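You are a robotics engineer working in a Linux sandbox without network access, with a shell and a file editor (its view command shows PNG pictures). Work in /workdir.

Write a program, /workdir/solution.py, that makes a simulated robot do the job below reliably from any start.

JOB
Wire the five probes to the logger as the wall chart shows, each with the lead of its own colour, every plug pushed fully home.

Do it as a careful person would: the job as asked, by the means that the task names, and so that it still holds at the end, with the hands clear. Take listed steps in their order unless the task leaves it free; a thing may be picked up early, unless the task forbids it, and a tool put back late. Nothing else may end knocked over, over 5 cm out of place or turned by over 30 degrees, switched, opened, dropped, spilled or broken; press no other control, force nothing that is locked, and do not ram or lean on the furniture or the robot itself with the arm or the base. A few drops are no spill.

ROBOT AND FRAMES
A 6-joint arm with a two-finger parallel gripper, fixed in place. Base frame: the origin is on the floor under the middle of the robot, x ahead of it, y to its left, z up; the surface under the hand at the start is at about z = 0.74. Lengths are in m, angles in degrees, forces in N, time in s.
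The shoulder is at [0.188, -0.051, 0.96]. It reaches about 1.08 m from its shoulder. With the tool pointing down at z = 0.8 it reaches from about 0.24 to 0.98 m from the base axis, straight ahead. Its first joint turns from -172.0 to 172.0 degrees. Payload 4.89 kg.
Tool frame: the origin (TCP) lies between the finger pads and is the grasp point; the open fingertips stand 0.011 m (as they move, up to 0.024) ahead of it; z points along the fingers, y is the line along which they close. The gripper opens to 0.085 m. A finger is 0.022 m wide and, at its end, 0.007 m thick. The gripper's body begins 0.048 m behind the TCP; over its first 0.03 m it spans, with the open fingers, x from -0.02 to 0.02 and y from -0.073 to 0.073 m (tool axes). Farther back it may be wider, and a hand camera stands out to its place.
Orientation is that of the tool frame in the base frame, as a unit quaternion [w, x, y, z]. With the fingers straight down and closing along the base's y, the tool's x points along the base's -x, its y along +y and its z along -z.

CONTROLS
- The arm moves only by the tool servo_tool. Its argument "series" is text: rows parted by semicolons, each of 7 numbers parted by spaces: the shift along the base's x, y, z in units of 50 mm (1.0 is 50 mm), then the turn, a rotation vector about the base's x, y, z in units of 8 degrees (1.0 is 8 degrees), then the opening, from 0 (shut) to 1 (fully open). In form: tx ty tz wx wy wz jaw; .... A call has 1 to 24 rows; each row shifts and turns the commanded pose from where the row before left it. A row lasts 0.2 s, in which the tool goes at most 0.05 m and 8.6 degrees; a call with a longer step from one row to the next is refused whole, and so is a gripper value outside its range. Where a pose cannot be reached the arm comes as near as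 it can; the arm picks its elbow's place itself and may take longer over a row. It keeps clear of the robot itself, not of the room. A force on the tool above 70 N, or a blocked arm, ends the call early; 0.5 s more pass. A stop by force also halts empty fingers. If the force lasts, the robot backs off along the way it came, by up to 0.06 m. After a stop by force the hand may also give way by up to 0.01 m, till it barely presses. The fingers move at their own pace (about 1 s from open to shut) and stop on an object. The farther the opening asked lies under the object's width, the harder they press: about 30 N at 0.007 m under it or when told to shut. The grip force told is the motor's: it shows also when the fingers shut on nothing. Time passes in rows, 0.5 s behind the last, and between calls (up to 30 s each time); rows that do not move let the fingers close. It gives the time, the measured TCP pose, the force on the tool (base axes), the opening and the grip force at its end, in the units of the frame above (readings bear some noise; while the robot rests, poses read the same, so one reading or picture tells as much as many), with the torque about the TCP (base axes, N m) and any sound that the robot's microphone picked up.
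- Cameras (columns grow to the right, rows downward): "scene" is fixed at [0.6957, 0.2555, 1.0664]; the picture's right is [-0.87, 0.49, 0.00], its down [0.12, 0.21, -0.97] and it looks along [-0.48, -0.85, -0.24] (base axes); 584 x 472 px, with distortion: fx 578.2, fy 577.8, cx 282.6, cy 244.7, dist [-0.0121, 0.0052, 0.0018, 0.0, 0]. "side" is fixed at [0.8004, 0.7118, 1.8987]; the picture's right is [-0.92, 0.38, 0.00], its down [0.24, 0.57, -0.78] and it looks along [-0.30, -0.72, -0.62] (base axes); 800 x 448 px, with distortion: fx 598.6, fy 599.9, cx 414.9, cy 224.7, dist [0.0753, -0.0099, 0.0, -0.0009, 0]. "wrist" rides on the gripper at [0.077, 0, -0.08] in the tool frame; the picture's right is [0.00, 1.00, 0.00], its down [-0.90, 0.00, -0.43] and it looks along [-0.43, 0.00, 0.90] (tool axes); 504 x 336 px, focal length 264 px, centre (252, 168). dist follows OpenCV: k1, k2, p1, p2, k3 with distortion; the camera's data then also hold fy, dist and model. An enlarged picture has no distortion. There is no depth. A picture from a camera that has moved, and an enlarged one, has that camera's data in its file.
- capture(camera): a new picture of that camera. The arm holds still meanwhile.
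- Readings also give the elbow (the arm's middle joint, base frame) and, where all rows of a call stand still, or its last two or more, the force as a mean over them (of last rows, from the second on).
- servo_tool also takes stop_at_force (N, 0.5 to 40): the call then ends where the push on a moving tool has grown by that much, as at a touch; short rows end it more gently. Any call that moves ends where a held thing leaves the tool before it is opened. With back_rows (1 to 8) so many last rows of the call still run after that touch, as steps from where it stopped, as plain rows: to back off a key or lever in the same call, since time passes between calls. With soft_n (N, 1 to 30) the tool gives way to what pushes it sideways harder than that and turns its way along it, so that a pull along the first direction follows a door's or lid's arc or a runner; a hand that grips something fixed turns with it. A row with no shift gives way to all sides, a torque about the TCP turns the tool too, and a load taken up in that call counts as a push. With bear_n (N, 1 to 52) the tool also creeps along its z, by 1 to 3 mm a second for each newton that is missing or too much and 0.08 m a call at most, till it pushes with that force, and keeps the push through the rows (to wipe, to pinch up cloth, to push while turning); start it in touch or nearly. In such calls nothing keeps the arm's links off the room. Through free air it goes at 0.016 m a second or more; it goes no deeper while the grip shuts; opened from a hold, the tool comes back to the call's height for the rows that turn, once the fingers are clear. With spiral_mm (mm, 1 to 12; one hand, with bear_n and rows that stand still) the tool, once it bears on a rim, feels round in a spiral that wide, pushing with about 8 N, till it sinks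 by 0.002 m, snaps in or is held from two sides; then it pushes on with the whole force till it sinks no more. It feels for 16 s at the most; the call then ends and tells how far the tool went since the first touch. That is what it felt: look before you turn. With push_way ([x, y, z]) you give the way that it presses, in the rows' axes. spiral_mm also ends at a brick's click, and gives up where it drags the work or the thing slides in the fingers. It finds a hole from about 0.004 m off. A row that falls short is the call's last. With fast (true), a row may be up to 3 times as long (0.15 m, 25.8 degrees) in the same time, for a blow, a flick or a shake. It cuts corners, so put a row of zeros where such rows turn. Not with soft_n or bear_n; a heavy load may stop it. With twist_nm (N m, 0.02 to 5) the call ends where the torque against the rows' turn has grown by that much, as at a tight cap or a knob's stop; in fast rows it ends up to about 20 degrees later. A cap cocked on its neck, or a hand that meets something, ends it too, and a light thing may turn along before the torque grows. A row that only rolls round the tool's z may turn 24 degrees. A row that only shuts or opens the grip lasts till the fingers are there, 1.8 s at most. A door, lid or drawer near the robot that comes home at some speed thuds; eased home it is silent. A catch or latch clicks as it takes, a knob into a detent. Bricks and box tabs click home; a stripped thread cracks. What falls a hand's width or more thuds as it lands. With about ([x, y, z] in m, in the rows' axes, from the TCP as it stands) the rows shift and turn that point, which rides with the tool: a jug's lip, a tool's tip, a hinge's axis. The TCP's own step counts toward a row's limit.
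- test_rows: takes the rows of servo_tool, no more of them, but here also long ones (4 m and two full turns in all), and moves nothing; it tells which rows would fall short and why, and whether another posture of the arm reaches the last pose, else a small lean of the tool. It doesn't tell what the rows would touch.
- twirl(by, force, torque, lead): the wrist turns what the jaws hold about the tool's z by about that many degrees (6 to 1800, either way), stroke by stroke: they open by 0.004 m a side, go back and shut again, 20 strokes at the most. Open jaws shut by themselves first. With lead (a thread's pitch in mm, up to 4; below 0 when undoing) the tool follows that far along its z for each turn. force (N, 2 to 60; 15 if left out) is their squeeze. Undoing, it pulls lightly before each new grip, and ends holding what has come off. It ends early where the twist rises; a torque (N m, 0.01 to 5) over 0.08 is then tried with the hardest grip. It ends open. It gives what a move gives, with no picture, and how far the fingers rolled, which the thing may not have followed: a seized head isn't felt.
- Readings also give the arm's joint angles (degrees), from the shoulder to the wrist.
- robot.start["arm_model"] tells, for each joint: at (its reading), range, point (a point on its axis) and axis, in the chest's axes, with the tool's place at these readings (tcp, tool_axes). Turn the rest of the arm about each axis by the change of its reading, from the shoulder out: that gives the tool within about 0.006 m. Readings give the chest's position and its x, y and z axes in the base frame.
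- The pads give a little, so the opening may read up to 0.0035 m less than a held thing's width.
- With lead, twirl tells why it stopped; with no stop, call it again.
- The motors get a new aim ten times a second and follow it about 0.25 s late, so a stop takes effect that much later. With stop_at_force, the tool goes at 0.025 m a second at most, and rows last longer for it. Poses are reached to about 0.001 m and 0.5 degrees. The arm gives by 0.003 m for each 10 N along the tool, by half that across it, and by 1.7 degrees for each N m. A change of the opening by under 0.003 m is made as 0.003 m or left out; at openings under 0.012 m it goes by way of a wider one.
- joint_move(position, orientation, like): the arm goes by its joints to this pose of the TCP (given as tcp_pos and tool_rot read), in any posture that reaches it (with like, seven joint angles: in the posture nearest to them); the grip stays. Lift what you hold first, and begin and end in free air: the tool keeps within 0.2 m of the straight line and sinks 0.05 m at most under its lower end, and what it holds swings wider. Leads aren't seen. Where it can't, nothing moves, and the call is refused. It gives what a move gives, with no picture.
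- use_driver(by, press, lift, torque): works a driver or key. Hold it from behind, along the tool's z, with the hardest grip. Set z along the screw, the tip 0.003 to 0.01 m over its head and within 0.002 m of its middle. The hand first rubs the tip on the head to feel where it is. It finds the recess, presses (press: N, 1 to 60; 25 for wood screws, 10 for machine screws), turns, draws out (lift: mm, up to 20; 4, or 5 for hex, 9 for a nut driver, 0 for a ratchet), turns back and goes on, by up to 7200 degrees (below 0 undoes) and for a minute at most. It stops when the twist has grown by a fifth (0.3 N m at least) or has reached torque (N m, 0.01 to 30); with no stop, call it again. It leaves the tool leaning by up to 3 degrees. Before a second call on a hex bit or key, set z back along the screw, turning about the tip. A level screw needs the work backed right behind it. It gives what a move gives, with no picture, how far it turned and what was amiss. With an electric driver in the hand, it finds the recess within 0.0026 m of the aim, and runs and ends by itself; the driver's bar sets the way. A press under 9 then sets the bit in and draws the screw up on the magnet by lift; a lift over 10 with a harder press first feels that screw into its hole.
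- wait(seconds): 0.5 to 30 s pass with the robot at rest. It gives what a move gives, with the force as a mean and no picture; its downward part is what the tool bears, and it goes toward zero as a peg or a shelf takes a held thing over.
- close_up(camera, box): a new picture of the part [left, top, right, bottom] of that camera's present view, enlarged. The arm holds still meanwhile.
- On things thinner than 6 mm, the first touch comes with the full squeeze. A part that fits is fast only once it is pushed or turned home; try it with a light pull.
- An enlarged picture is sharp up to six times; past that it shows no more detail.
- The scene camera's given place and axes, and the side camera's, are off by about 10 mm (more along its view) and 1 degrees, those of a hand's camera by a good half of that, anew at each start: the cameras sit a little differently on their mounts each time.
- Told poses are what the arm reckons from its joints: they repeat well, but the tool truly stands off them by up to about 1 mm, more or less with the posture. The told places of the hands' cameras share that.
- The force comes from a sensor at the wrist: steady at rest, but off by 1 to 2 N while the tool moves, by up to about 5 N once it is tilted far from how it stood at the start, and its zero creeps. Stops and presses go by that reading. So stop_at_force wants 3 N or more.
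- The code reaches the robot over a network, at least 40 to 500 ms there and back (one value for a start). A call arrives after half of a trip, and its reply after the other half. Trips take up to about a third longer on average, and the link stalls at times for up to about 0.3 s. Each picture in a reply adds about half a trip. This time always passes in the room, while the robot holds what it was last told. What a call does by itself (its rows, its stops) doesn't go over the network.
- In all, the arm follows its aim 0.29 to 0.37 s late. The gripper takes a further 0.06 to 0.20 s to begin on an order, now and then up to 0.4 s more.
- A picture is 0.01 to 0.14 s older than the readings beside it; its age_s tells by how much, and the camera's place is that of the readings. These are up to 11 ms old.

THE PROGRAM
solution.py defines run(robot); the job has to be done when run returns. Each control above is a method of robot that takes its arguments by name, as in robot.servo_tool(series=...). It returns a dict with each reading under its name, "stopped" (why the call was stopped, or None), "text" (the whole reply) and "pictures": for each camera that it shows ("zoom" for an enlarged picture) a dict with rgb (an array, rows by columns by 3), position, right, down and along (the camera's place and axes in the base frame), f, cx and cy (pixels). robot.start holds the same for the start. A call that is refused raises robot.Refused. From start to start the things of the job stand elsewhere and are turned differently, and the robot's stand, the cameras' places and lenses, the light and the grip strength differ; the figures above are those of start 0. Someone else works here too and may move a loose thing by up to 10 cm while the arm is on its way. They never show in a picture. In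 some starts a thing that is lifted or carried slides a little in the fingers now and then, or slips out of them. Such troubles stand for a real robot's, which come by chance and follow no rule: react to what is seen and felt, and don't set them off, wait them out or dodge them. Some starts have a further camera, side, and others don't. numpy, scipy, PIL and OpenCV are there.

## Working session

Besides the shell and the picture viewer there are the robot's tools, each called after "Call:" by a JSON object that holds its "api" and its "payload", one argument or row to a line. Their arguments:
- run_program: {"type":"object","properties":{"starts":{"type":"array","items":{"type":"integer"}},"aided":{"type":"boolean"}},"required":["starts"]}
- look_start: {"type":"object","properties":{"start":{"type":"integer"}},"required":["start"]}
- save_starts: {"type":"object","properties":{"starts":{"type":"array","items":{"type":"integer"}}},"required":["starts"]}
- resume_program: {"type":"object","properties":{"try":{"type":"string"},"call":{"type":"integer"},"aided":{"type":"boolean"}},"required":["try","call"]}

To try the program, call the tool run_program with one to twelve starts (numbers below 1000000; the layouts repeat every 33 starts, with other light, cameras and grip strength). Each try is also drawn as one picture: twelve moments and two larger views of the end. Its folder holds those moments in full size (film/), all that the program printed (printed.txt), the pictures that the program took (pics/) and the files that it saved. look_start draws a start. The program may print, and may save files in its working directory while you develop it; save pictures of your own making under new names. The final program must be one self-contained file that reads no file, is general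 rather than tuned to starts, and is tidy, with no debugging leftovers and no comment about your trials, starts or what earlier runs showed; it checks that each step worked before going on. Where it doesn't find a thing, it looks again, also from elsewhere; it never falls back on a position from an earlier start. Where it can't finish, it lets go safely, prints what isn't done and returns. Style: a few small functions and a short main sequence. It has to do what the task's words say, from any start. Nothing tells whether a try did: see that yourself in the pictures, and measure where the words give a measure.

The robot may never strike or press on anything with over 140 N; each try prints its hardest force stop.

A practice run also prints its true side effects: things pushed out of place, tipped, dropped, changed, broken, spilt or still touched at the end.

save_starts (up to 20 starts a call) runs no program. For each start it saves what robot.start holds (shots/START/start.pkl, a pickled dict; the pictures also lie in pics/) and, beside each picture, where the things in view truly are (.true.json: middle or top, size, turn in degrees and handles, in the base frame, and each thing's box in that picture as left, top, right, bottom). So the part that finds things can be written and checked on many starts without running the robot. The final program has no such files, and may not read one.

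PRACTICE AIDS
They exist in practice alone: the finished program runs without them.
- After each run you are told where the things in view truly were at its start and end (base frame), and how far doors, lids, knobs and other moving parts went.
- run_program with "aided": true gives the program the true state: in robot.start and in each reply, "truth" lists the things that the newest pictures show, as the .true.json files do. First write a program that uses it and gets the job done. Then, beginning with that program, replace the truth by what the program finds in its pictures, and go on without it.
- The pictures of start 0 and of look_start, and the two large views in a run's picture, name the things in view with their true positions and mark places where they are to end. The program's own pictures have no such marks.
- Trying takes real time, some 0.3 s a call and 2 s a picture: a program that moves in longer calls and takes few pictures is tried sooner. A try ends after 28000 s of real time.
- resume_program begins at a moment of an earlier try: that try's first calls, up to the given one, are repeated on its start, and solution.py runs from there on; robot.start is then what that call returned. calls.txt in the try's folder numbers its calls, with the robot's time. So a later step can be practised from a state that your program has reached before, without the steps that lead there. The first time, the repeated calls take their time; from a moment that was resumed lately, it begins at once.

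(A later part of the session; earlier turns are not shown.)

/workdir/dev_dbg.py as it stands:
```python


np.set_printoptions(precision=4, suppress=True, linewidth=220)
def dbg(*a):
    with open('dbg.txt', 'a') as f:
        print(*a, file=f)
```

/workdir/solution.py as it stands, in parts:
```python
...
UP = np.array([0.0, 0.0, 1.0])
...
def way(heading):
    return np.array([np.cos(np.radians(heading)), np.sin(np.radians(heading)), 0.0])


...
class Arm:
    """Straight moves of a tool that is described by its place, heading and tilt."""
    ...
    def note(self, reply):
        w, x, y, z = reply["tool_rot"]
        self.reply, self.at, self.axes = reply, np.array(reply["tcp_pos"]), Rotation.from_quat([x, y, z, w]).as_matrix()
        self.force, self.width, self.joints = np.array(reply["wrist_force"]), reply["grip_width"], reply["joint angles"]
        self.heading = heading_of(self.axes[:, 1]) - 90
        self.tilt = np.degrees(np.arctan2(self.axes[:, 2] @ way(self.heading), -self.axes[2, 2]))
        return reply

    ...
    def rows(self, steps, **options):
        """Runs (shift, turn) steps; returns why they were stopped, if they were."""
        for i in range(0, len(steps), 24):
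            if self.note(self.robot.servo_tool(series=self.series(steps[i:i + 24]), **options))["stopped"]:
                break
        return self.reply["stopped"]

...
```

```bash
cd /workdir; cat > tmp/show.sh <<'E'
grep -v -E '^(hop|probes|row|adjust|digit| closer| tilt 0)' $1/dbg.txt | sed -E 's/np.float(32|64)//g; s/stopped in row [0-9]+: //; s/; the commanded pose is now the measured one//; s/ +/ /g' | cut -c1-${2:-170}
E
sh tmp/show.sh runs/018_start13 | grep -v -E 'carry [0-9.]+ None' | head -90
```

```text
{'red': 2, 'yellow': 4, 'blue': 1, 'green': 5, 'white': 3}
SCAN 33.8 [('red', 0.334, -0.176, -99, 0.85, 0.01), ('red', 0.381, -0.137, -94, 0.77, 0.0), ('yellow', 0.079, -0.236, 120, 0.9, 0.0), ('yellow', 0.104, -0.175, 118, 0.85,
PICK yellow [ 0.1044 -0.1751 0.0065]
 down None [-0.0001 -0.0003 0. ] [0.1 0.6 0.3]
 width 0.0133 [0.3 0.4 0.5]
 to the yellow probe Hold(tip=array([-0.0301, -0. , 0.0216]), tilt=(0.3910787631879989))
 try 0 0 [ 0.0003 -0.0049 0.0007] 0.0072 [-1.3407 -3.0418 -0.1 ] None
 push [-0.0004 0.0147 0.0009] [-0.564 -1.839 -0.5 ] snap the force on
SCAN 80.3 [('red', 0.328, -0.178, -91, 0.87, 0.07), ('red', 0.38, -0.138, -91, 0.78, 0.0), ('blue', -0.174, -0.145, 177, 0.8, 0.0), ('blue', -0.136, -0.192, 179, 0.74, 0.
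PICK yellow [ 0.0803 -0.2395 0.0065]
 down None [ 0.0006 0.0001 -0.0005] [ 0.3 0. -0.3]
 width 0.0133 [ 0.2 0.3 -0.2]
 to port 4 Hold(tip=array([-0.0295, -0. , 0.0211]), tilt=(-0.07472973207686655))
 try 0 0 [-0.0005 -0.0049 -0.0004] 0.0058 [ 0.1479 -6.9295 0. ] None
 push [-0.0003 0.0107 -0.0001] [ 0.0704 0.3536 -1.4 ] None the force on
SCAN 128.0 [('red', 0.327, -0.171, -126, 0.83, 0.12), ('red', 0.38, -0.138, -90, 0.79, 0.0), ('blue', -0.175, -0.145, 177, 0.79, 0.0), ('blue', -0.136, -0.192, 179, 0.74,
PICK white [-0.0436 -0.1233 0.0065]
 down None [ 0.0004 -0.0003 0. ] [ 0.4 0.3 -0.6]
 width 0.0133 [ 0.3 0.3 -0.2]
 to the white probe Hold(tip=array([-0.03 , 0. , 0.0215]), tilt=(-0.20842311590078136))
 try 0 0 [ 0.0002 -0.006 0.0011] 0.0065 [-1.7628 -5.305 0.7 ] None
 push [-0.0001 0.016 0.0005] [-0.918 -1.3444 -1.6 ] snap the force on
SCAN 170.1 [('red', 0.327, -0.171, -125, 0.8, 0.13), ('red', 0.38, -0.138, -90, 0.78, 0.0), ('blue', -0.174, -0.145, 177, 0.78, 0.0), ('blue', -0.136, -0.192, 179, 0.73, 
PICK white [-0.0727 -0.1705 0.0065]
 down None [ 0.0003 0.0001 -0.0007] [ 0.2 0.4 -0.5]
 width 0.0129 [ 0.1 0.4 -0.3]
 to port 3 Hold(tip=array([-0.0297, -0. , 0.0212]), tilt=(0.4175614420698537))
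 try 0 0 [ 0.0004 -0.0047 -0. ] 0.0064 [-0.7018 -5.6575 0.9 ] None
 push [-0.0001 0.0161 0.0005] [-0.7764 -1.4857 -1.1 ] snap the force on
SCAN 221.3 [('red', 0.327, -0.171, -127, 0.81, 0.14), ('red', 0.379, -0.138, -90, 0.78, 0.0), ('blue', -0.174, -0.145, 177, 0.8, 0.0), ('blue', -0.136, -0.192, 179, 0.73,
PICK red [ 0.3791 -0.1381 0.0065]
 down None [-0.0002 0.0003 0. ] [ 0.5 0. -0.2]
 width 0.0133 [0.4 0.4 0.2]
 to port 2 Hold(tip=array([-0.0301, 0. , 0.0215]), tilt=(-0.1935707858834259))
 try 0 0 [-0.0002 -0.0051 0.0001] 0.0058 [-1.2658 -7.4965 -1.4 ] None
 push [-0.0004 0.0101 -0.0012] [ 0.0009 -0.9899 -0.7 ] None the force on
SCAN 262.7 [('red', 0.323, -0.168, -122, 0.83, 0.03), ('blue', -0.174, -0.145, 177, 0.8, 0.01), ('blue', -0.136, -0.192, 179, 0.73, 0.0), ('green', 0.416, -0.254, -141, 0
PICK red [ 0.323 -0.1677 0.0065]
 down None [-0.0004 0.0005 0. ] [0.4 0. 0. ]
 width 0.0129 [ 0.1 -0.3 0.5]
 to the red probe Hold(tip=array([-0.0297, 0. , 0.0218]), tilt=(-0.011907543188535359))
 try 0 0 [-0.0003 -0.0057 -0.0001] 0.0027 [-0.0001 0.1414 -0.6 ] the force on
 try 1.6 0 [ 0. -0.004 -0.0005] 0.0064 [ 1.2089 -7.2821 0.5 ] None
 push [-0.0003 0.009 -0.0004] [ 0.4255 -1.2724 -1.1 ] None the force on
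SCAN 319.8 [('blue', -0.174, -0.145, 177, 0.8, 0.0), ('blue', -0.136, -0.192, 179, 0.75, 0.0), ('green', 0.306, -0.204, -107, 0.86, 0.05), ('green', 0.372, -0.236, -126, 
PICK green [ 0.3058 -0.2043 0.0065]
 down None [0.0001 0. 0. ] [0.2 0. 0.5]
 width 0.0133 [ 0.5 -0.1 0.6]
 to port 5 Hold(tip=array([-0.0292, -0. , 0.0217]), tilt=(-0.032801386109517036))
 try 0 0 [ 0.0002 -0.0042 -0.0006] 0.0055 [-2.8222 -6.6494 0.7 ] None
 push [-0.0003 0.0121 -0.0004] [ 1.0573 3.6072 -1.3 ] None the force on
SCAN 359.9 [('blue', -0.174, -0.145, 177, 0.79, 0.0), ('blue', -0.136, -0.192, 179, 0.73, 0.0), ('green', 0.357, -0.207, -132, 0.79, 0.0)]
PICK green [ 0.3572 -0.2073 0.0065]
 down None [-0. -0.0002 -0.0002] [0. 0. 0.2]
 width 0.0129 [ 0.1 -0.3 0.6]
 to the green probe Hold(tip=array([-0.03 , 0. , 0.0214]), tilt=(-0.008027718787062682))
 try 0 0 [ 0.0005 -0.0045 0.0005] 0.0061 [-0.7025 -4.9504 2.5 ] None
 push [-0.0003 0.0158 0.0006] [-0.7766 -1.3442 2.1 ] snap the force on
SCAN 408.4 [('blue', -0.174, -0.145, 177, 0.81, 0.0), ('blue', -0.136, -0.192, 179, 0.71, 0.0)]
PICK blue [-0.1364 -0.1921 0.0065]
 down None [0.0004 0.0001 0.0003] [0.2 0.3 0.5]
 width 0.0129 [0.4 0.4 0.6]
 to the blue probe Hold(tip=array([-0.0295, -0. , 0.0218]), tilt=(-0.04571803032360735))
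 try 0 0 [ 0.0004 -0.0048 -0. ] 0.006 [-1.3373 -6.5773 -1. ] None
 push [-0.0001 0.0107 -0.0001] [-1.2027 0.6353 -0.9 ] None the force on
SCAN 455.8 [('blue', -0.175, -0.155, 170, 0.79, 0.0)]
PICK blue [-0.1745 -0.1546 0.0065]
 down None [-0.0007 -0.0001 -0.0007] [-0.1 -0.2 0.4]
 width 0.0133 [-0.1 0. 0.5]
 to port 1 Hold(tip=array([-0.0297, 0. , 0.0219]), tilt=(-0.1944520947817746))
 try 0 0 [ 0.0003 -0.0051 -0. ] 0.0063 [-1.3367 -7.2845 4.3 ] None
 push [-0.0002 0.0157 0.0006] [-2.5416 -4.245 2.9 ] snap the force on
```

View /workdir/runs/018_start13/film.png

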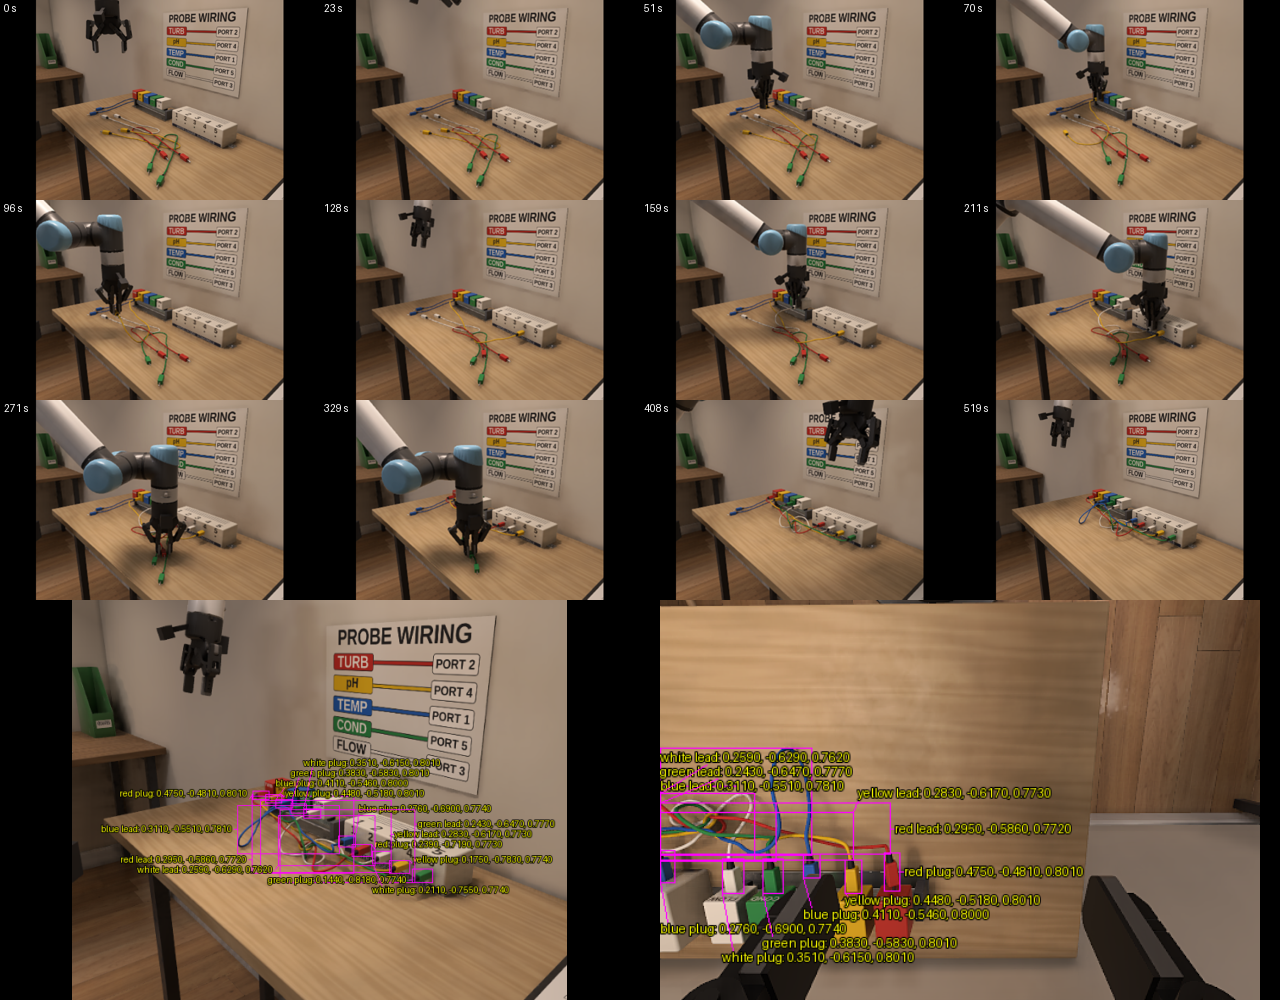

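```bash
cd /workdir && awk '$2>105 && $2<122' runs/018_start13/calls.txt; cat > tmp/main_push.py <<'E'


def run(robot):
    arm = Arm.__new__(Arm); arm.robot=robot; arm.jaw=0; arm.mount=np.zeros(6); arm.note(robot.start)
    n=way(arm.heading); p0=arm.at.copy(); A=np.array([way(arm.heading-90),n,UP])
    for k in range(16):
        s=arm.rows([(0.001*n,np.zeros(3))]+[(np.zeros(3),np.zeros(3))]*2)
        print(k+1, (A@(arm.at-p0)*1000).round(1), (A@arm.force).round(1), (A@arm.reply['moment']).round(2), round(arm.tilt,1), arm.reply.get('heard'), s)
        if -arm.force@n>38: break
E
cat src/[a-f]*.py dev_dbg.py tmp/main_push.py > solution.py
```

```text
71 107.2 s servo_tool
72 110.4 s servo_tool
73 110.5 s close_up
74 111.6 s servo_tool
75 112.5 s servo_tool
76 113.4 s servo_tool
77 115.5 s servo_tool
78 117.6 s servo_tool
79 117.7 s close_up
80 119.1 s servo_tool
81 120.2 s servo_tool
```

Call:
{"api": "resume_program", "payload": {
  "try": "018_start13",
  "call": 77,
  "aided": true
}}

```text
start 13: the program ran to its end; ended at 137 s after 16 calls; force stops 0; side effects: yellow lead a is still touched; picture: runs/019_start13/film.png
truly, at the start (base frame, m): red lead middle [0.174, -0.614, 0.746]; red plug middle [0.055, -0.731, 0.747], turned 41.0 degrees; red plug middle [0.064, -0.669, 0.747], turned 35.0 degrees; yellow lead middle [0.167, -0.61, 0.744]; yellow plug middle [0.202, -0.445, 0.746], turned 49.0 degrees; yellow plug middle [0.227, -0.506, 0.747], turned -106.0 degrees; blue lead middle [0.53, -0.407, 0.743]; blue plug middle [0.383, -0.325, 0.746], turned 141.0 degrees; blue plug middle [0.443, -0.331, 0.746], turned 110.0 degrees; green lead middle [0.108, -0.674, 0.744]; green plug middle [-0.06, -0.671, 0.746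], turned -142.0 degrees; green plug middle [-0.006, -0.637, 0.746], turned -81.0 degrees; white lead middle [0.284, -0.536, 0.743]; white plug middle [0.353, -0.389, 0.746], turned 174.0 degrees; white plug middle [0.367, -0.439, 0.746], turned 47.0 degrees
truly, at the end (base frame, m): red lead middle [0.178, -0.618, 0.747]; red plug middle [0.056, -0.73, 0.746], turned 11.0 degrees; red plug middle [0.072, -0.669, 0.747], turned 8.0 degrees; yellow lead middle [0.245, -0.603, 0.765]; yellow plug middle [0.178, -0.788, 0.773], turned -41.0 degrees; yellow plug middle [0.448, -0.518, 0.801], turned -122.0 degrees; blue lead middle [0.53, -0.407, 0.743]; blue plug middle [0.383, -0.325, 0.746], turned 141.0 degrees; blue plug middle [0.443, -0.331, 0.746], turned 110.0 degrees; green lead middle [0.126, -0.657, 0.743]; green plug middle [-0.053, -0.672, 0.746], turned 170.0 degrees; green plug middle [0.03, -0.643, 0.746], turned 116.0 degrees; white lead middle [0.286, -0.534, 0.743]; white plug middle [0.354, -0.386, 0.746], turned 116.0 degrees; white plug middle [0.367, -0.439, 0.746], turned -87.0 degrees; clipboard middle [-0.141, -1.018, 0.749], turned -131.0 degrees
1 [0.2 2.1 0.2] [ 0.1 -4.2 -0.7] [-0.1  -0.04 -0.03] -0.1 None None
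2 [0.1 2.1 0.3] [ 1.5 -7.   0. ] [-0.13 -0.07 -0.04] -0.3 None None
3 [0.2 2.2 0.3] [-0.2 -9.4  0.5] [-0.18 -0.04 -0.02] -0.4 None None
4 [0.1 2.5 0.4] [ -0.3 -12.2   1.4] [-0.21 -0.06 -0.03] -0.6 None None
5 [0.1 2.7 0.4] [ -0.1 -12.7   1.2] [-0.23 -0.04 -0.01] -0.6 None None
6 [0.2 3.5 0.4] [ -0.3 -15.3   1.8] [-0.25 -0.06 -0.02] -0.8 None None
7 [0.2 3.7 0.4] [ -0.6 -16.1   2. ] [-0.29 -0.09 -0.02] -0.8 None None
8 [0.3 4.1 0.8] [ -2.6 -18.3   2.2] [-0.35 -0.03  0.05] -0.9 None None
9 [0.2 4.6 0.8] [ -1.7 -20.2   2.4] [-0.37 -0.07  0.02] -1.1 None None
10 [0.1 5.5 0.8] [ -3.3 -22.4   2.8] [-0.42 -0.01  0.06] -1.3 None None
11 [0.2 7.6 0.6] [ -2.4 -17.5   2.1] [-0.38 -0.    0.04] -1.2 None None
12 [-0.   9.2  0.7] [ -0.8 -15.8   1.2] [-0.31 -0.04  0.03] -1.0 snap None
13 [-0.   9.2  0.7] [ -1.4 -16.8   1.7] [-0.34 -0.06  0.04] -1.1 None None
14 [0.  9.3 0.8] [ -1.6 -20.7   2.3] [-0.42 -0.04  0.05] -1.3 None None
15 [0.1 9.3 0.8] [ -3.6 -23.6   4.7] [-0.49  0.03  0.09] -1.4 None None
16 [0.  9.4 0.8] [ -2.3 -25.3   4.3] [-0.48 -0.02  0.06] -1.5 None None
```

```bash
cd /workdir && for s in 7 0 21; do echo == $s; sh tmp/show.sh runs/018_start$s 130 | grep -v -E 'carry [0-9.]+ None|SCAN|down None|width 0.01(29|33)| to |try 0 0 .* None$'; done
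```

```text
== 7
{'red': 2, 'yellow': 4, 'blue': 1, 'green': 5, 'white': 3}
PICK white [-0.0341 -0.0235 0.0065]
 draw 0.056999999999999995 the force on the tool changed by as much as was asked; the commanded pose now lies on the row's line, a
 drawn None [-0.0572 -0.0008 0.0002] [0.4 0.1 0. ]
PICK yellow [ 0.174 -0.2424 0.0065]
 push [ 0.0006 0.0168 -0.0005] [ 4.6061 -22.9988 2.7 ] snap None
PICK white [-0.0347 -0.0241 0.0065]
 draw 0.087 the force on the tool changed by as much as was asked; the commanded pose now lies on the row's line, as far along as 
 drawn None [-0.0876 -0.0012 0.0287] [ 0.2 -0.3 -0.2]
PICK red [ 0.4005 -0.1516 0.0065]
 width 0.0131 [-0.2 0.3 0.3]
 push [ 0.0009 0.0157 -0.0005] [ 1.4009 -3.4996 0. ] snap the force on
PICK red [ 0.4301 -0.0998 0.0065]
 push [ 0.0006 0.0169 -0.0004] [ 2.7061 -23.0993 2.4 ] snap None
PICK blue [-0.1209 -0.2097 0.0065]
 width 0.0131 [-0.3 0.2 0. ]
 push [ 0.0008 0.0173 -0.0003] [ 1.4057 -21.3996 4.2 ] snap None
PICK blue [-0.1665 -0.1705 0.0065]
 width 0.0131 [0.1 0. 0.4]
 push [0.0008 0.0172 0.0001] [ 1.0007 -2.7997 -0.5 ] snap the force on
PICK green [ 0.5123 -0.1648 0.0065]
 width 0.0131 [-0.2 0.1 0.1]
 push [ 0.0005 0.0171 -0.0006] [ 0.4059 -22.1999 0.3 ] snap None
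PICK green [ 0.5681 -0.1891 0.0065]
 push [ 0.0005 0.0167 -0.0011] [ 0.7005 -1.8998 -1.5 ] snap the force on
PICK white [-0.0771 -0.0626 0.0065]
 draw 0.047 the force on the tool changed by as much as was asked; the commanded pose now lies on the row's line, as far along as 
 drawn None [-0.0472 0.0003 0.0026] [-0.3 -0.1 -0.4]
PICK white [-0.0342 -0.0242 0.0065]
 draw 0.087 the force on the tool changed by as much as was asked; the commanded pose now lies on the row's line, as far along as 
 drawn None [-0.0862 0.0005 0.0073] [1. 0. 0.]
PICK white [-0.0794 -0.0625 0.0065]
 draw 0.047 the force on the tool changed by as much as was asked; the commanded pose now lies on the row's line, as far along as 
 drawn None [-0.0469 -0. -0.0005] [-0.1 -0.1 0. ]
PICK white [-0.0772 -0.0624 0.0065]
 draw 0.047 the force on the tool changed by as much as was asked; the commanded pose now lies on the row's line, as far along as 
 drawn None [-0.0471 -0.0009 0. ] [-0.1 -0.4 -0.4]
PICK white [-0.0771 -0.063 0.0065]
 draw 0.047 the force on the tool changed by as much as was asked; the commanded pose now lies on the row's line, as far along as 
 drawn None [-0.0466 -0.0001 0.0001] [-0.4 -0.1 -0.2]
PICK white [-0.0775 -0.0628 0.0065]
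 draw 0.047 the force on the tool changed by as much as was asked; the commanded pose now lies on the row's line, as far along as 
 drawn None [-0.047 0.0001 0.0003] [ 0.1 -0.3 0.1]
PICK yellow [-0.0761 -0.0362 0.0065]
PICK white [-0.0772 -0.0629 0.0065]
 draw 0.047 the force on the tool changed by as much as was asked; the commanded pose now lies on the row's line, as far along as 
 drawn None [-0.0468 0.0008 0. ] [-0.2 -0.1 -0.1]
PICK yellow [-0.0762 -0.0365 0.0065]
== 0
{'red': 2, 'yellow': 4, 'blue': 1, 'green': 5, 'white': 3}
PICK white [ 0.0008 -0.0232 0.0065]
 draw 0.056999999999999995 the force on the tool changed by as much as was asked; the commanded pose now lies on the row's line, a
 drawn None [-0.0402 0.0409 -0.0002] [ 0.3 0.2 -0.2]
PICK red [ 0.3168 -0.0464 0.0065]
 draw 0.027 the force on the tool changed by as much as was asked; the commanded pose now lies on the row's line, as far along as 
 drawn None [-0.0187 0.019 -0.0004] [0.4 0.1 0.1]
PICK yellow [ 0.1147 -0.1596 0.0065]
 push [-0.0003 0.0156 0.0007] [-1.0673 -2.1888 1.6 ] snap the force on
PICK yellow [ 0.0623 -0.267 0.0065]
 try 0 0 [-0.0006 -0.0051 -0.0003] 0.003 [-0.2132 -0.3529 0.9 ] the force on
 try 1.6 0 [ 0.0001 -0.0052 0.0005] 0.006 [-1.3595 -5.2992 -1.2 ] None
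 push [-0.0006 0.0158 -0.0004] [-0.6426 -2.0487 -0.4 ] snap the force on
PICK white [ 0.0008 -0.0235 0.0065]
 draw 0.056999999999999995 the force on the tool changed by as much as was asked; the commanded pose now lies on the row's line, a
 drawn None [-0.0414 0.0406 -0.0001] [ 0.8 -0.1 0.2]
PICK red [ 0.1969 -0.0267 0.0065]
 try 0 0 [-0.0001 -0.0048 -0.0001] 0.0022 [-0.6417 -1.7658 0.2 ] the force on
 try 1.6 0 [ 0.0003 -0.0049 0.0001] 0.0037 [-1.4168 -0.8443 0.6 ] the force on
 try -1.6 0 [ 0.0001 -0.0051 0.0002] 0.0022 [-0.0735 -0.919 0.1 ] the force on
 try 0 1.5 [-0.0009 -0.0051 -0.0008] 0.0027 [-0.4986 -1.2006 -0.5 ] the force on
 try 0 -1.5 [ 0.0001 -0.0058 0.0004] 0.0022 [-0.4268 -0.8472 0.3 ] the force on
 try 3.2 0 [ 0.0003 -0.0046 -0.0001] 0.006 [-1.9995 -6.4994 -0.2 ] None
 push [-0.0006 0.009 -0.0009] [-3.1151 -1.2634 0. ] None the force on
PICK red [ 0.3142 -0.0409 0.0065]
 draw 0.032 the force on the tool changed by as much as was asked; the commanded pose now lies on the row's line, as far along as 
 drawn None [-0.0219 0.0226 -0.0003] [ 0.9 -0.1 0.2]
PICK red [ 0.3145 -0.0406 0.0065]
 draw 0.032 the force on the tool changed by as much as was asked; the commanded pose now lies on the row's line, as far along as 
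 drawn None [-0.0228 0.0224 -0.0004] [ 1.5 -0.7 0.1]
PICK red [ 0.3146 -0.0407 0.0065]
 draw 0.032 the force on the tool changed by as much as was asked; the commanded pose now lies on the row's line, as far along as 
 drawn None [-0.0226 0.0225 -0.0003] [ 1.4 -0.5 -0.7]
PICK red [ 0.3145 -0.0407 0.0065]
 draw 0.032 the force on the tool changed by as much as was asked; the commanded pose now lies on the row's line, as far along as 
 drawn None [-0.0233 0.0221 -0.0005] [1.4 0.1 0. ]
PICK blue [-0.0914 -0.1532 0.0065]
 push [-0.0006 0.0174 0.0005] [ -1.1233 -20.7149 6.7 ] snap None
PICK blue [-0.1512 -0.144 0.0065]
 push [-0.0002 0.0179 0.001 ] [ -2.8203 -20.7098 6.5 ] snap None
PICK green [ 0.4181 -0.1417 0.0065]
 push [-0.0005 0.0153 0.0009] [-0.9237 -1.4821 -1. ] snap the force on
PICK green [ 0.4531 -0.192 0.0065]
PICK green [ 0.4527 -0.1932 0.0065]
PICK green [ 0.4536 -0.192 0.0065]
PICK green [ 0.4528 -0.193 0.0065]
PICK red [ 0.3147 -0.0409 0.0065]
 draw 0.032 the force on the tool changed by as much as was asked; the commanded pose now lies on the row's line, as far along as 
 drawn None [-0.0227 0.0222 -0.0004] [ 1.4 -0.7 0.5]
== 21
{'red': 2, 'yellow': 4, 'blue': 1, 'green': 5, 'white': 3}
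PICK yellow [ 0.1161 -0.022 0.0065]
 draw 0.062 the force on the tool changed by as much as was asked; the commanded pose now lies on the row's line, as far along as 
 drawn None [-0.0444 0.0442 0. ] [ 0. -0.9 0.5]
PICK yellow [ 0.1157 -0.0205 0.0065]
 draw 0.062 the force on the tool changed by as much as was asked; the commanded pose now lies on the row's line, as far along as 
 drawn None [-0.0437 0.0436 0.0001] [-0.4 -0.7 0. ]
PICK white [-0.0079 -0.0758 0.0065]
 width 0.0128 [-0.3 -0.2 0.2]
 push [0.0011 0.0171 0.0007] [ 3.0418 -21.9301 6.8 ] snap None
PICK white [-0.0327 -0.1314 0.0065]
 width 0.0128 [-0.1 -0.3 0.3]
 push [0.001 0.0174 0.0006] [ 1.1342 -21.429 6.7 ] snap None
PICK red [ 0.3644 -0.0997 0.0065]
 width 0.0132 [-0.5 -0.3 0.9]
 push [0.0007 0.0152 0. ] [ 0.1378 -1.1318 -0.9 ] snap the force on
PICK red [ 0.3944 -0.0476 0.0065]
 draw 0.022 the force on the tool changed by as much as was asked; the commanded pose now lies on the row's line, as far along as 
 drawn None [-0.0153 0.0155 0.0005] [-0.2 -0.8 0. ]
PICK red [ 0.3941 -0.0477 0.0065]
 draw 0.022 the force on the tool changed by as much as was asked; the commanded pose now lies on the row's line, as far along as 
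 drawn None [-0.015 0.0154 0.0006] [ 0.1 -0.8 -0.1]
PICK red [ 0.394 -0.0477 0.0065]
 draw 0.022 the force on the tool changed by as much as was asked; the commanded pose now lies on the row's line, as far along as 
 drawn None [-0.0155 0.0151 0.0004] [-0.3 -0.7 0.4]
PICK red [ 0.394 -0.0476 0.0065]
 draw 0.022 the force on the tool changed by as much as was asked; the commanded pose now lies on the row's line, as far along as 
 drawn None [-0.0157 0.0161 0.0003] [-0.5 -0.7 0. ]
PICK yellow [ 0.0947 -0.0562 0.0065]
 draw 0.056999999999999995 the force on the tool changed by as much as was asked; the commanded pose now lies on the row's line, a
 drawn None [-0.0405 0.0408 0.0004] [-0.3 -0.9 0.1]
PICK red [ 0.3941 -0.0478 0.0065]
 draw 0.022 the force on the tool changed by as much as was asked; the commanded pose now lies on the row's line, as far along as 
 drawn None [-0.0146 0.0155 0.0004] [-0.5 -0.8 -0.3]
PICK blue [-0.164 -0.2027 0.0065]
 width 0.0132 [-0.3 -0.4 0.1]
 push [0.0007 0.0161 0.0009] [ 0.9109 -2.6192 2. ] snap the force on
PICK blue [-0.118 -0.2636 0.0065]
 width 0.0132 [-0.5 -0.3 0.4]
 push [0.0006 0.0148 0.0004] [ 2.1097 -3.6837 0.4 ] None the force on
PICK green [ 0.5409 -0.1687 0.0065]
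 width 0.0128 [-0.4 -0.3 0.5]
 push [0.0007 0.0151 0.0002] [ 1.9718 -2.5518 1.2 ] snap the force on
PICK green [ 0.5427 -0.2206 0.0065]
 tilt 10
PICK green [ 0.5433 -0.221 0.0065]
 tilt 10
PICK green [ 0.5426 -0.2206 0.0065]
 tilt 10
PICK green [ 0.5451 -0.2219 0.0065]
 tilt 10
```

```bash
cd /workdir && ls && cat build.sh && cat dev_dbg.py && wc -l src/*.py && cat src/a_base.py src/c_arm.py
```

```text
build.sh
dev_dbg.py
lib0.py
pics
runs
shots
solution.py
src
start0
tmp
cd /workdir && cat src/*.py dev_dbg.py > solution.py && python3 -c "import solution"


np.set_printoptions(precision=4, suppress=True, linewidth=220)
def dbg(*a):
    with open('dbg.txt', 'a') as f:
        print(*a, file=f)
  105 src/a_base.py
   30 src/b_rough.py
  100 src/c_arm.py
  131 src/d_survey.py
   48 src/e_chart.py
   80 src/f_plugs.py
  178 src/g_work.py
  672 total
"""Wire the five probes to the logger as the wall chart shows."""
import itertools
from collections import namedtuple
from types import SimpleNamespace

import cv2
import numpy as np
from scipy import ndimage
from scipy.optimize import least_squares, linear_sum_assignment
from scipy.spatial import ConvexHull
from scipy.spatial.transform import Rotation

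UP = np.array([0.0, 0.0, 1.0])
TABLE = 0.74
PITCH = 0.046
PROBE_HOLE, PORT_HOLE = 0.061, 0.034
WALL = 0.14
BODY, LENGTH, PIN = 0.013, 0.028, 0.014
TRAVEL = 0.13
FINGERTIP, OPENING = 0.0235, 0.024
WRIST_OFFSET = 0.127
CAMERA, CAMERA_TILT = np.array([0.077, 0, -0.08]), 25.5
COLOURS = ("red", "yellow", "blue", "green", "white")
CHROMA = {"red": (1.25, -0.2), "yellow": (0.3, -1.45), "blue": (-0.6, 0.55), "green": (-0.7, -0.6)}
ON_WOOD = {"red": (0.45, 0.15), "yellow": (0.03, -0.43), "blue": (-0.45, 0.68), "green": (-0.55, -0.12), "white": (-0.14, 0.2)}
DIGITS = {1: (0, 2, 5, 0, 5, 10, 0, 10, 10, 10),
          2: (0, 2, 3, 0, 7, 0, 10, 2, 9, 4, 2, 7, 0, 10, 10, 10),
          3: (0, 2, 3, 0, 7, 0, 9, 2, 8, 4, 4, 5, 8, 5, 10, 8, 7, 10, 3, 10, 0, 8),
          4: (7, 10, 7, 0, 6, 0, 0, 7, 0, 8, 10, 8),
          5: (9, 0, 1, 0, 1, 5, 6, 4, 10, 6, 9, 9, 5, 10, 0, 8)}


class Failure(Exception):
    """A step could not be done."""


def unit(v):
    return np.asarray(v, float) / np.linalg.norm(v)


def way(heading):
    return np.array([np.cos(np.radians(heading)), np.sin(np.radians(heading)), 0.0])


def heading_of(v):
    return np.degrees(np.arctan2(v[1], v[0]))


def wrap(angle):
    return (angle + 180) % 360 - 180


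class View:
    """A picture with its camera; mount corrects the camera's told place and axes."""

    def __init__(self, picture, mount=np.zeros(6)):
        self.picture, self.rgb, self.f = picture, picture["rgb"], picture["f"]
        self.focal = np.array([self.f, picture.get("fy", self.f)])
        self.centre = np.array([picture["cx"], picture["cy"]])
        told = np.column_stack([picture[k] for k in ("right", "down", "along")])
        self.eye = np.asarray(picture["position"]) + told @ mount[:3]
        self.axes = told @ Rotation.from_rotvec(mount[3:]).as_matrix()

    def project(self, points):
        q = (points - self.eye) @ self.axes
        xy = q[..., :2] / np.maximum(q[..., 2:], 1e-4)
        k1, k2 = self.picture.get("dist", (0, 0))[:2]
        if k1 or k2:
            r2 = np.minimum((xy ** 2).sum(-1, keepdims=True), 1.5)
            xy = xy * (1 + k1 * r2 + k2 * r2 ** 2)
        return xy * self.focal + self.centre

    def meet(self, pixels, point, normal):
        """Where the rays through these pixels meet a plane."""
        xy = (pixels - self.centre) / self.focal
        rays = np.concatenate([xy, np.ones_like(xy[..., :1])], -1) @ self.axes.T
        return self.eye + rays * ((point - self.eye) @ normal / (rays @ normal))[..., None]

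    def sample(self, points, image=None, border=0):
        uv = np.clip(self.project(points) - 0.5, -9, 9999).astype(np.float32)
        image = self.rgb if image is None else image
        return cv2.remap(image, uv[..., 0], uv[..., 1], cv2.INTER_LINEAR, borderValue=border)


def grid(origin, across, down, us, vs):
    return origin + np.asarray(us)[None, :, None] * across + np.asarray(vs)[:, None, None] * down


def chroma(rgb, blur=0.7):
    logs = np.log(cv2.GaussianBlur(rgb.astype(np.float32), (0, 0), blur) + 8)
    return np.dstack([logs[..., 0] - logs[..., 1], logs[..., 2] - logs[..., 1]])


def ramp(values, zero, one):
    return np.clip((values - zero) / (one - zero), 0, 1).astype(np.float32)


def toward(ab, tint):
    """How far each chroma lies along tint, less a charge for lying beside it."""
    along, off = np.moveaxis(ab @ np.array([[tint[0], -tint[1]], [tint[1], tint[0]]]), -1, 0) / np.dot(tint, tint)
    return along - 1.2 * np.abs(off)


def colour_share(ab, colour, ground=(0.22, -0.3)):
    return ramp(toward(ab - ground, np.subtract(CHROMA[colour], ground)), 0.2, 0.5)


def attitude(heading, tilt=0.0):
    """Tool axes with the camera looking along heading; tilt swings the fingers forward from straight down."""
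    return Rotation.from_euler("ZY", [heading, 180 - tilt], degrees=True).as_matrix()


class Arm:
    """Straight moves of a tool that is described by its place, heading and tilt."""

    def __init__(self, robot):
        self.robot, self.jaw, self.mount = robot, 1.0, np.zeros(6)
        self.model, self.chest = robot.start["arm_model"], np.array(robot.start["chest position"])
        self.hub = self.chest + self.model["point"][0]
        self.note(robot.start)

    def note(self, reply):
        w, x, y, z = reply["tool_rot"]
        self.reply, self.at, self.axes = reply, np.array(reply["tcp_pos"]), Rotation.from_quat([x, y, z, w]).as_matrix()
        self.force, self.width, self.joints = np.array(reply["wrist_force"]), reply["grip_width"], reply["joint angles"]
        self.heading = heading_of(self.axes[:, 1]) - 90
        self.tilt = np.degrees(np.arctan2(self.axes[:, 2] @ way(self.heading), -self.axes[2, 2]))
        return reply

    def series(self, steps):
        return "; ".join(" ".join(f"{v:.4f}" for v in (*np.divide(shift, 0.05), *np.degrees(turn) / 8, self.jaw))
                         for shift, turn in steps)

    def rows(self, steps, **options):
        """Runs (shift, turn) steps; returns why they were stopped, if they were."""
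        for i in range(0, len(steps), 24):
            if self.note(self.robot.servo_tool(series=self.series(steps[i:i + 24]), **options))["stopped"]:
                break
        return self.reply["stopped"]

    def base_angle(self, at):
        """The first joint's angle with the tool pointing down at that place."""
        v = at - self.hub
        return heading_of(v) - np.degrees(np.arcsin(min(1, WRIST_OFFSET / np.hypot(*v[:2]))))

    def steps(self, to, heading, tilt, step=0.04, spin=7.5):
        """The steps to a pose, turning the way round that the last joint allows."""
        turn = wrap(heading - self.heading)
        roll = self.joints[-1] + wrap(self.base_angle(to) - self.base_angle(self.at)) - turn
        turn += 360 * round(roll / 360)
        count = int(np.ceil(max(np.linalg.norm(to - self.at) / step, np.hypot(turn, tilt - self.tilt) / spin, 1)))
        poses = [attitude(self.heading + turn * k / count, self.tilt + (tilt - self.tilt) * k / count) for k in range(1, count + 1)]
        return [((to - self.at) / count, Rotation.from_matrix(b @ a.T).as_rotvec()) for a, b in zip([self.axes] + poses, poses)]

    def move(self, to, heading=None, tilt=None, step=0.04, **options):
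        heading, tilt = self.heading if heading is None else heading, self.tilt if tilt is None else tilt
        return self.rows(self.steps(to, heading, tilt, step), **options)

    def reaches(self, to, heading, tilt):
        return "would fall short" not in self.robot.test_rows(series=self.series(self.steps(to, heading, tilt, 0.15, 25)))

    def settle(self, to, heading, tilt):
        """Moves to a pose and takes out what the move leaves over."""
        for _ in range(3):
            if self.move(to, heading, tilt, step=0.01, stop_at_force=8) or np.linalg.norm(to - self.at) < 0.0003:
                break
        return self.reply["stopped"]

    def grip(self, opening):
        self.jaw = opening / 0.085
        self.rows([(np.zeros(3), np.zeros(3))])

    def look(self, box=None):
        if box is None:
            return View(self.robot.capture(camera="wrist")["pictures"]["wrist"], self.mount)
        return View(self.robot.close_up(camera="wrist", box=box)["pictures"]["zoom"], self.mount)

    def aim(self, target, heading, tilt, distance, below=0.0):
        """Puts the camera so that it sees target from that distance, `below` degrees under its picture's middle."""
        sight = np.radians(tilt + CAMERA_TILT + below)
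        eye = target - distance * (np.sin(sight) * way(heading) - np.cos(sight) * UP)
        return self.move(eye - attitude(heading, tilt) @ CAMERA, heading, tilt)

    def pose_of(self, joints):
        at, axes = np.array(self.model["tcp"]), Rotation.from_matrix(np.transpose(self.model["tool_axes"]))
        for angle, zero, point, axis in reversed(list(zip(joints, *(self.model[k] for k in ("at", "point", "axis"))))):
            turn = Rotation.from_rotvec(np.radians(angle - zero) * np.array(axis))
            at, axes = point + turn.apply(at - point), turn * axes
        return self.chest + at, axes

    def unfold(self):
        """Brings an arm that reaches backward over its shoulder to the front, round the outside of the mast."""
        if (self.at - self.hub) @ way(self.joints[0]) > 0:
            return
        self.jaw = 0.0
        route = [(self.joints[0], -90, 75, -15, 0), (-5, -90, 75, -15, 0), (-5, -55, 60, 5, 0), (-5, -30, 65, 35, 0),
                 (-5, -15, 90, 75, 0), (-60, -15, 105, 90, 0)]
        for base, lift, elbow, pitch, roll in route:
            start, goal = np.array(self.joints), np.array([base, lift, 0, elbow, pitch, 90, roll])
            poses = [self.pose_of(joints) for joints in np.linspace(start, goal, int(np.abs(goal - start).max() / 2.5) + 2)]
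            stopped = self.rows([(b - a, (turn_b * turn_a.inv()).as_rotvec()) for (a, turn_a), (b, turn_b) in zip(poses, poses[1:])], stop_at_force=20)
            dbg('hop', self.reply['time_s'], goal, self.joints, self.at, self.force, self.reply['stopped'], [l for l in self.reply['text'].split('\n') if 'short' in l])
            if stopped or np.abs(goal - self.joints).max() > 15:
                raise Failure("the arm could not be unfolded")
        self.jaw = 1.0
```

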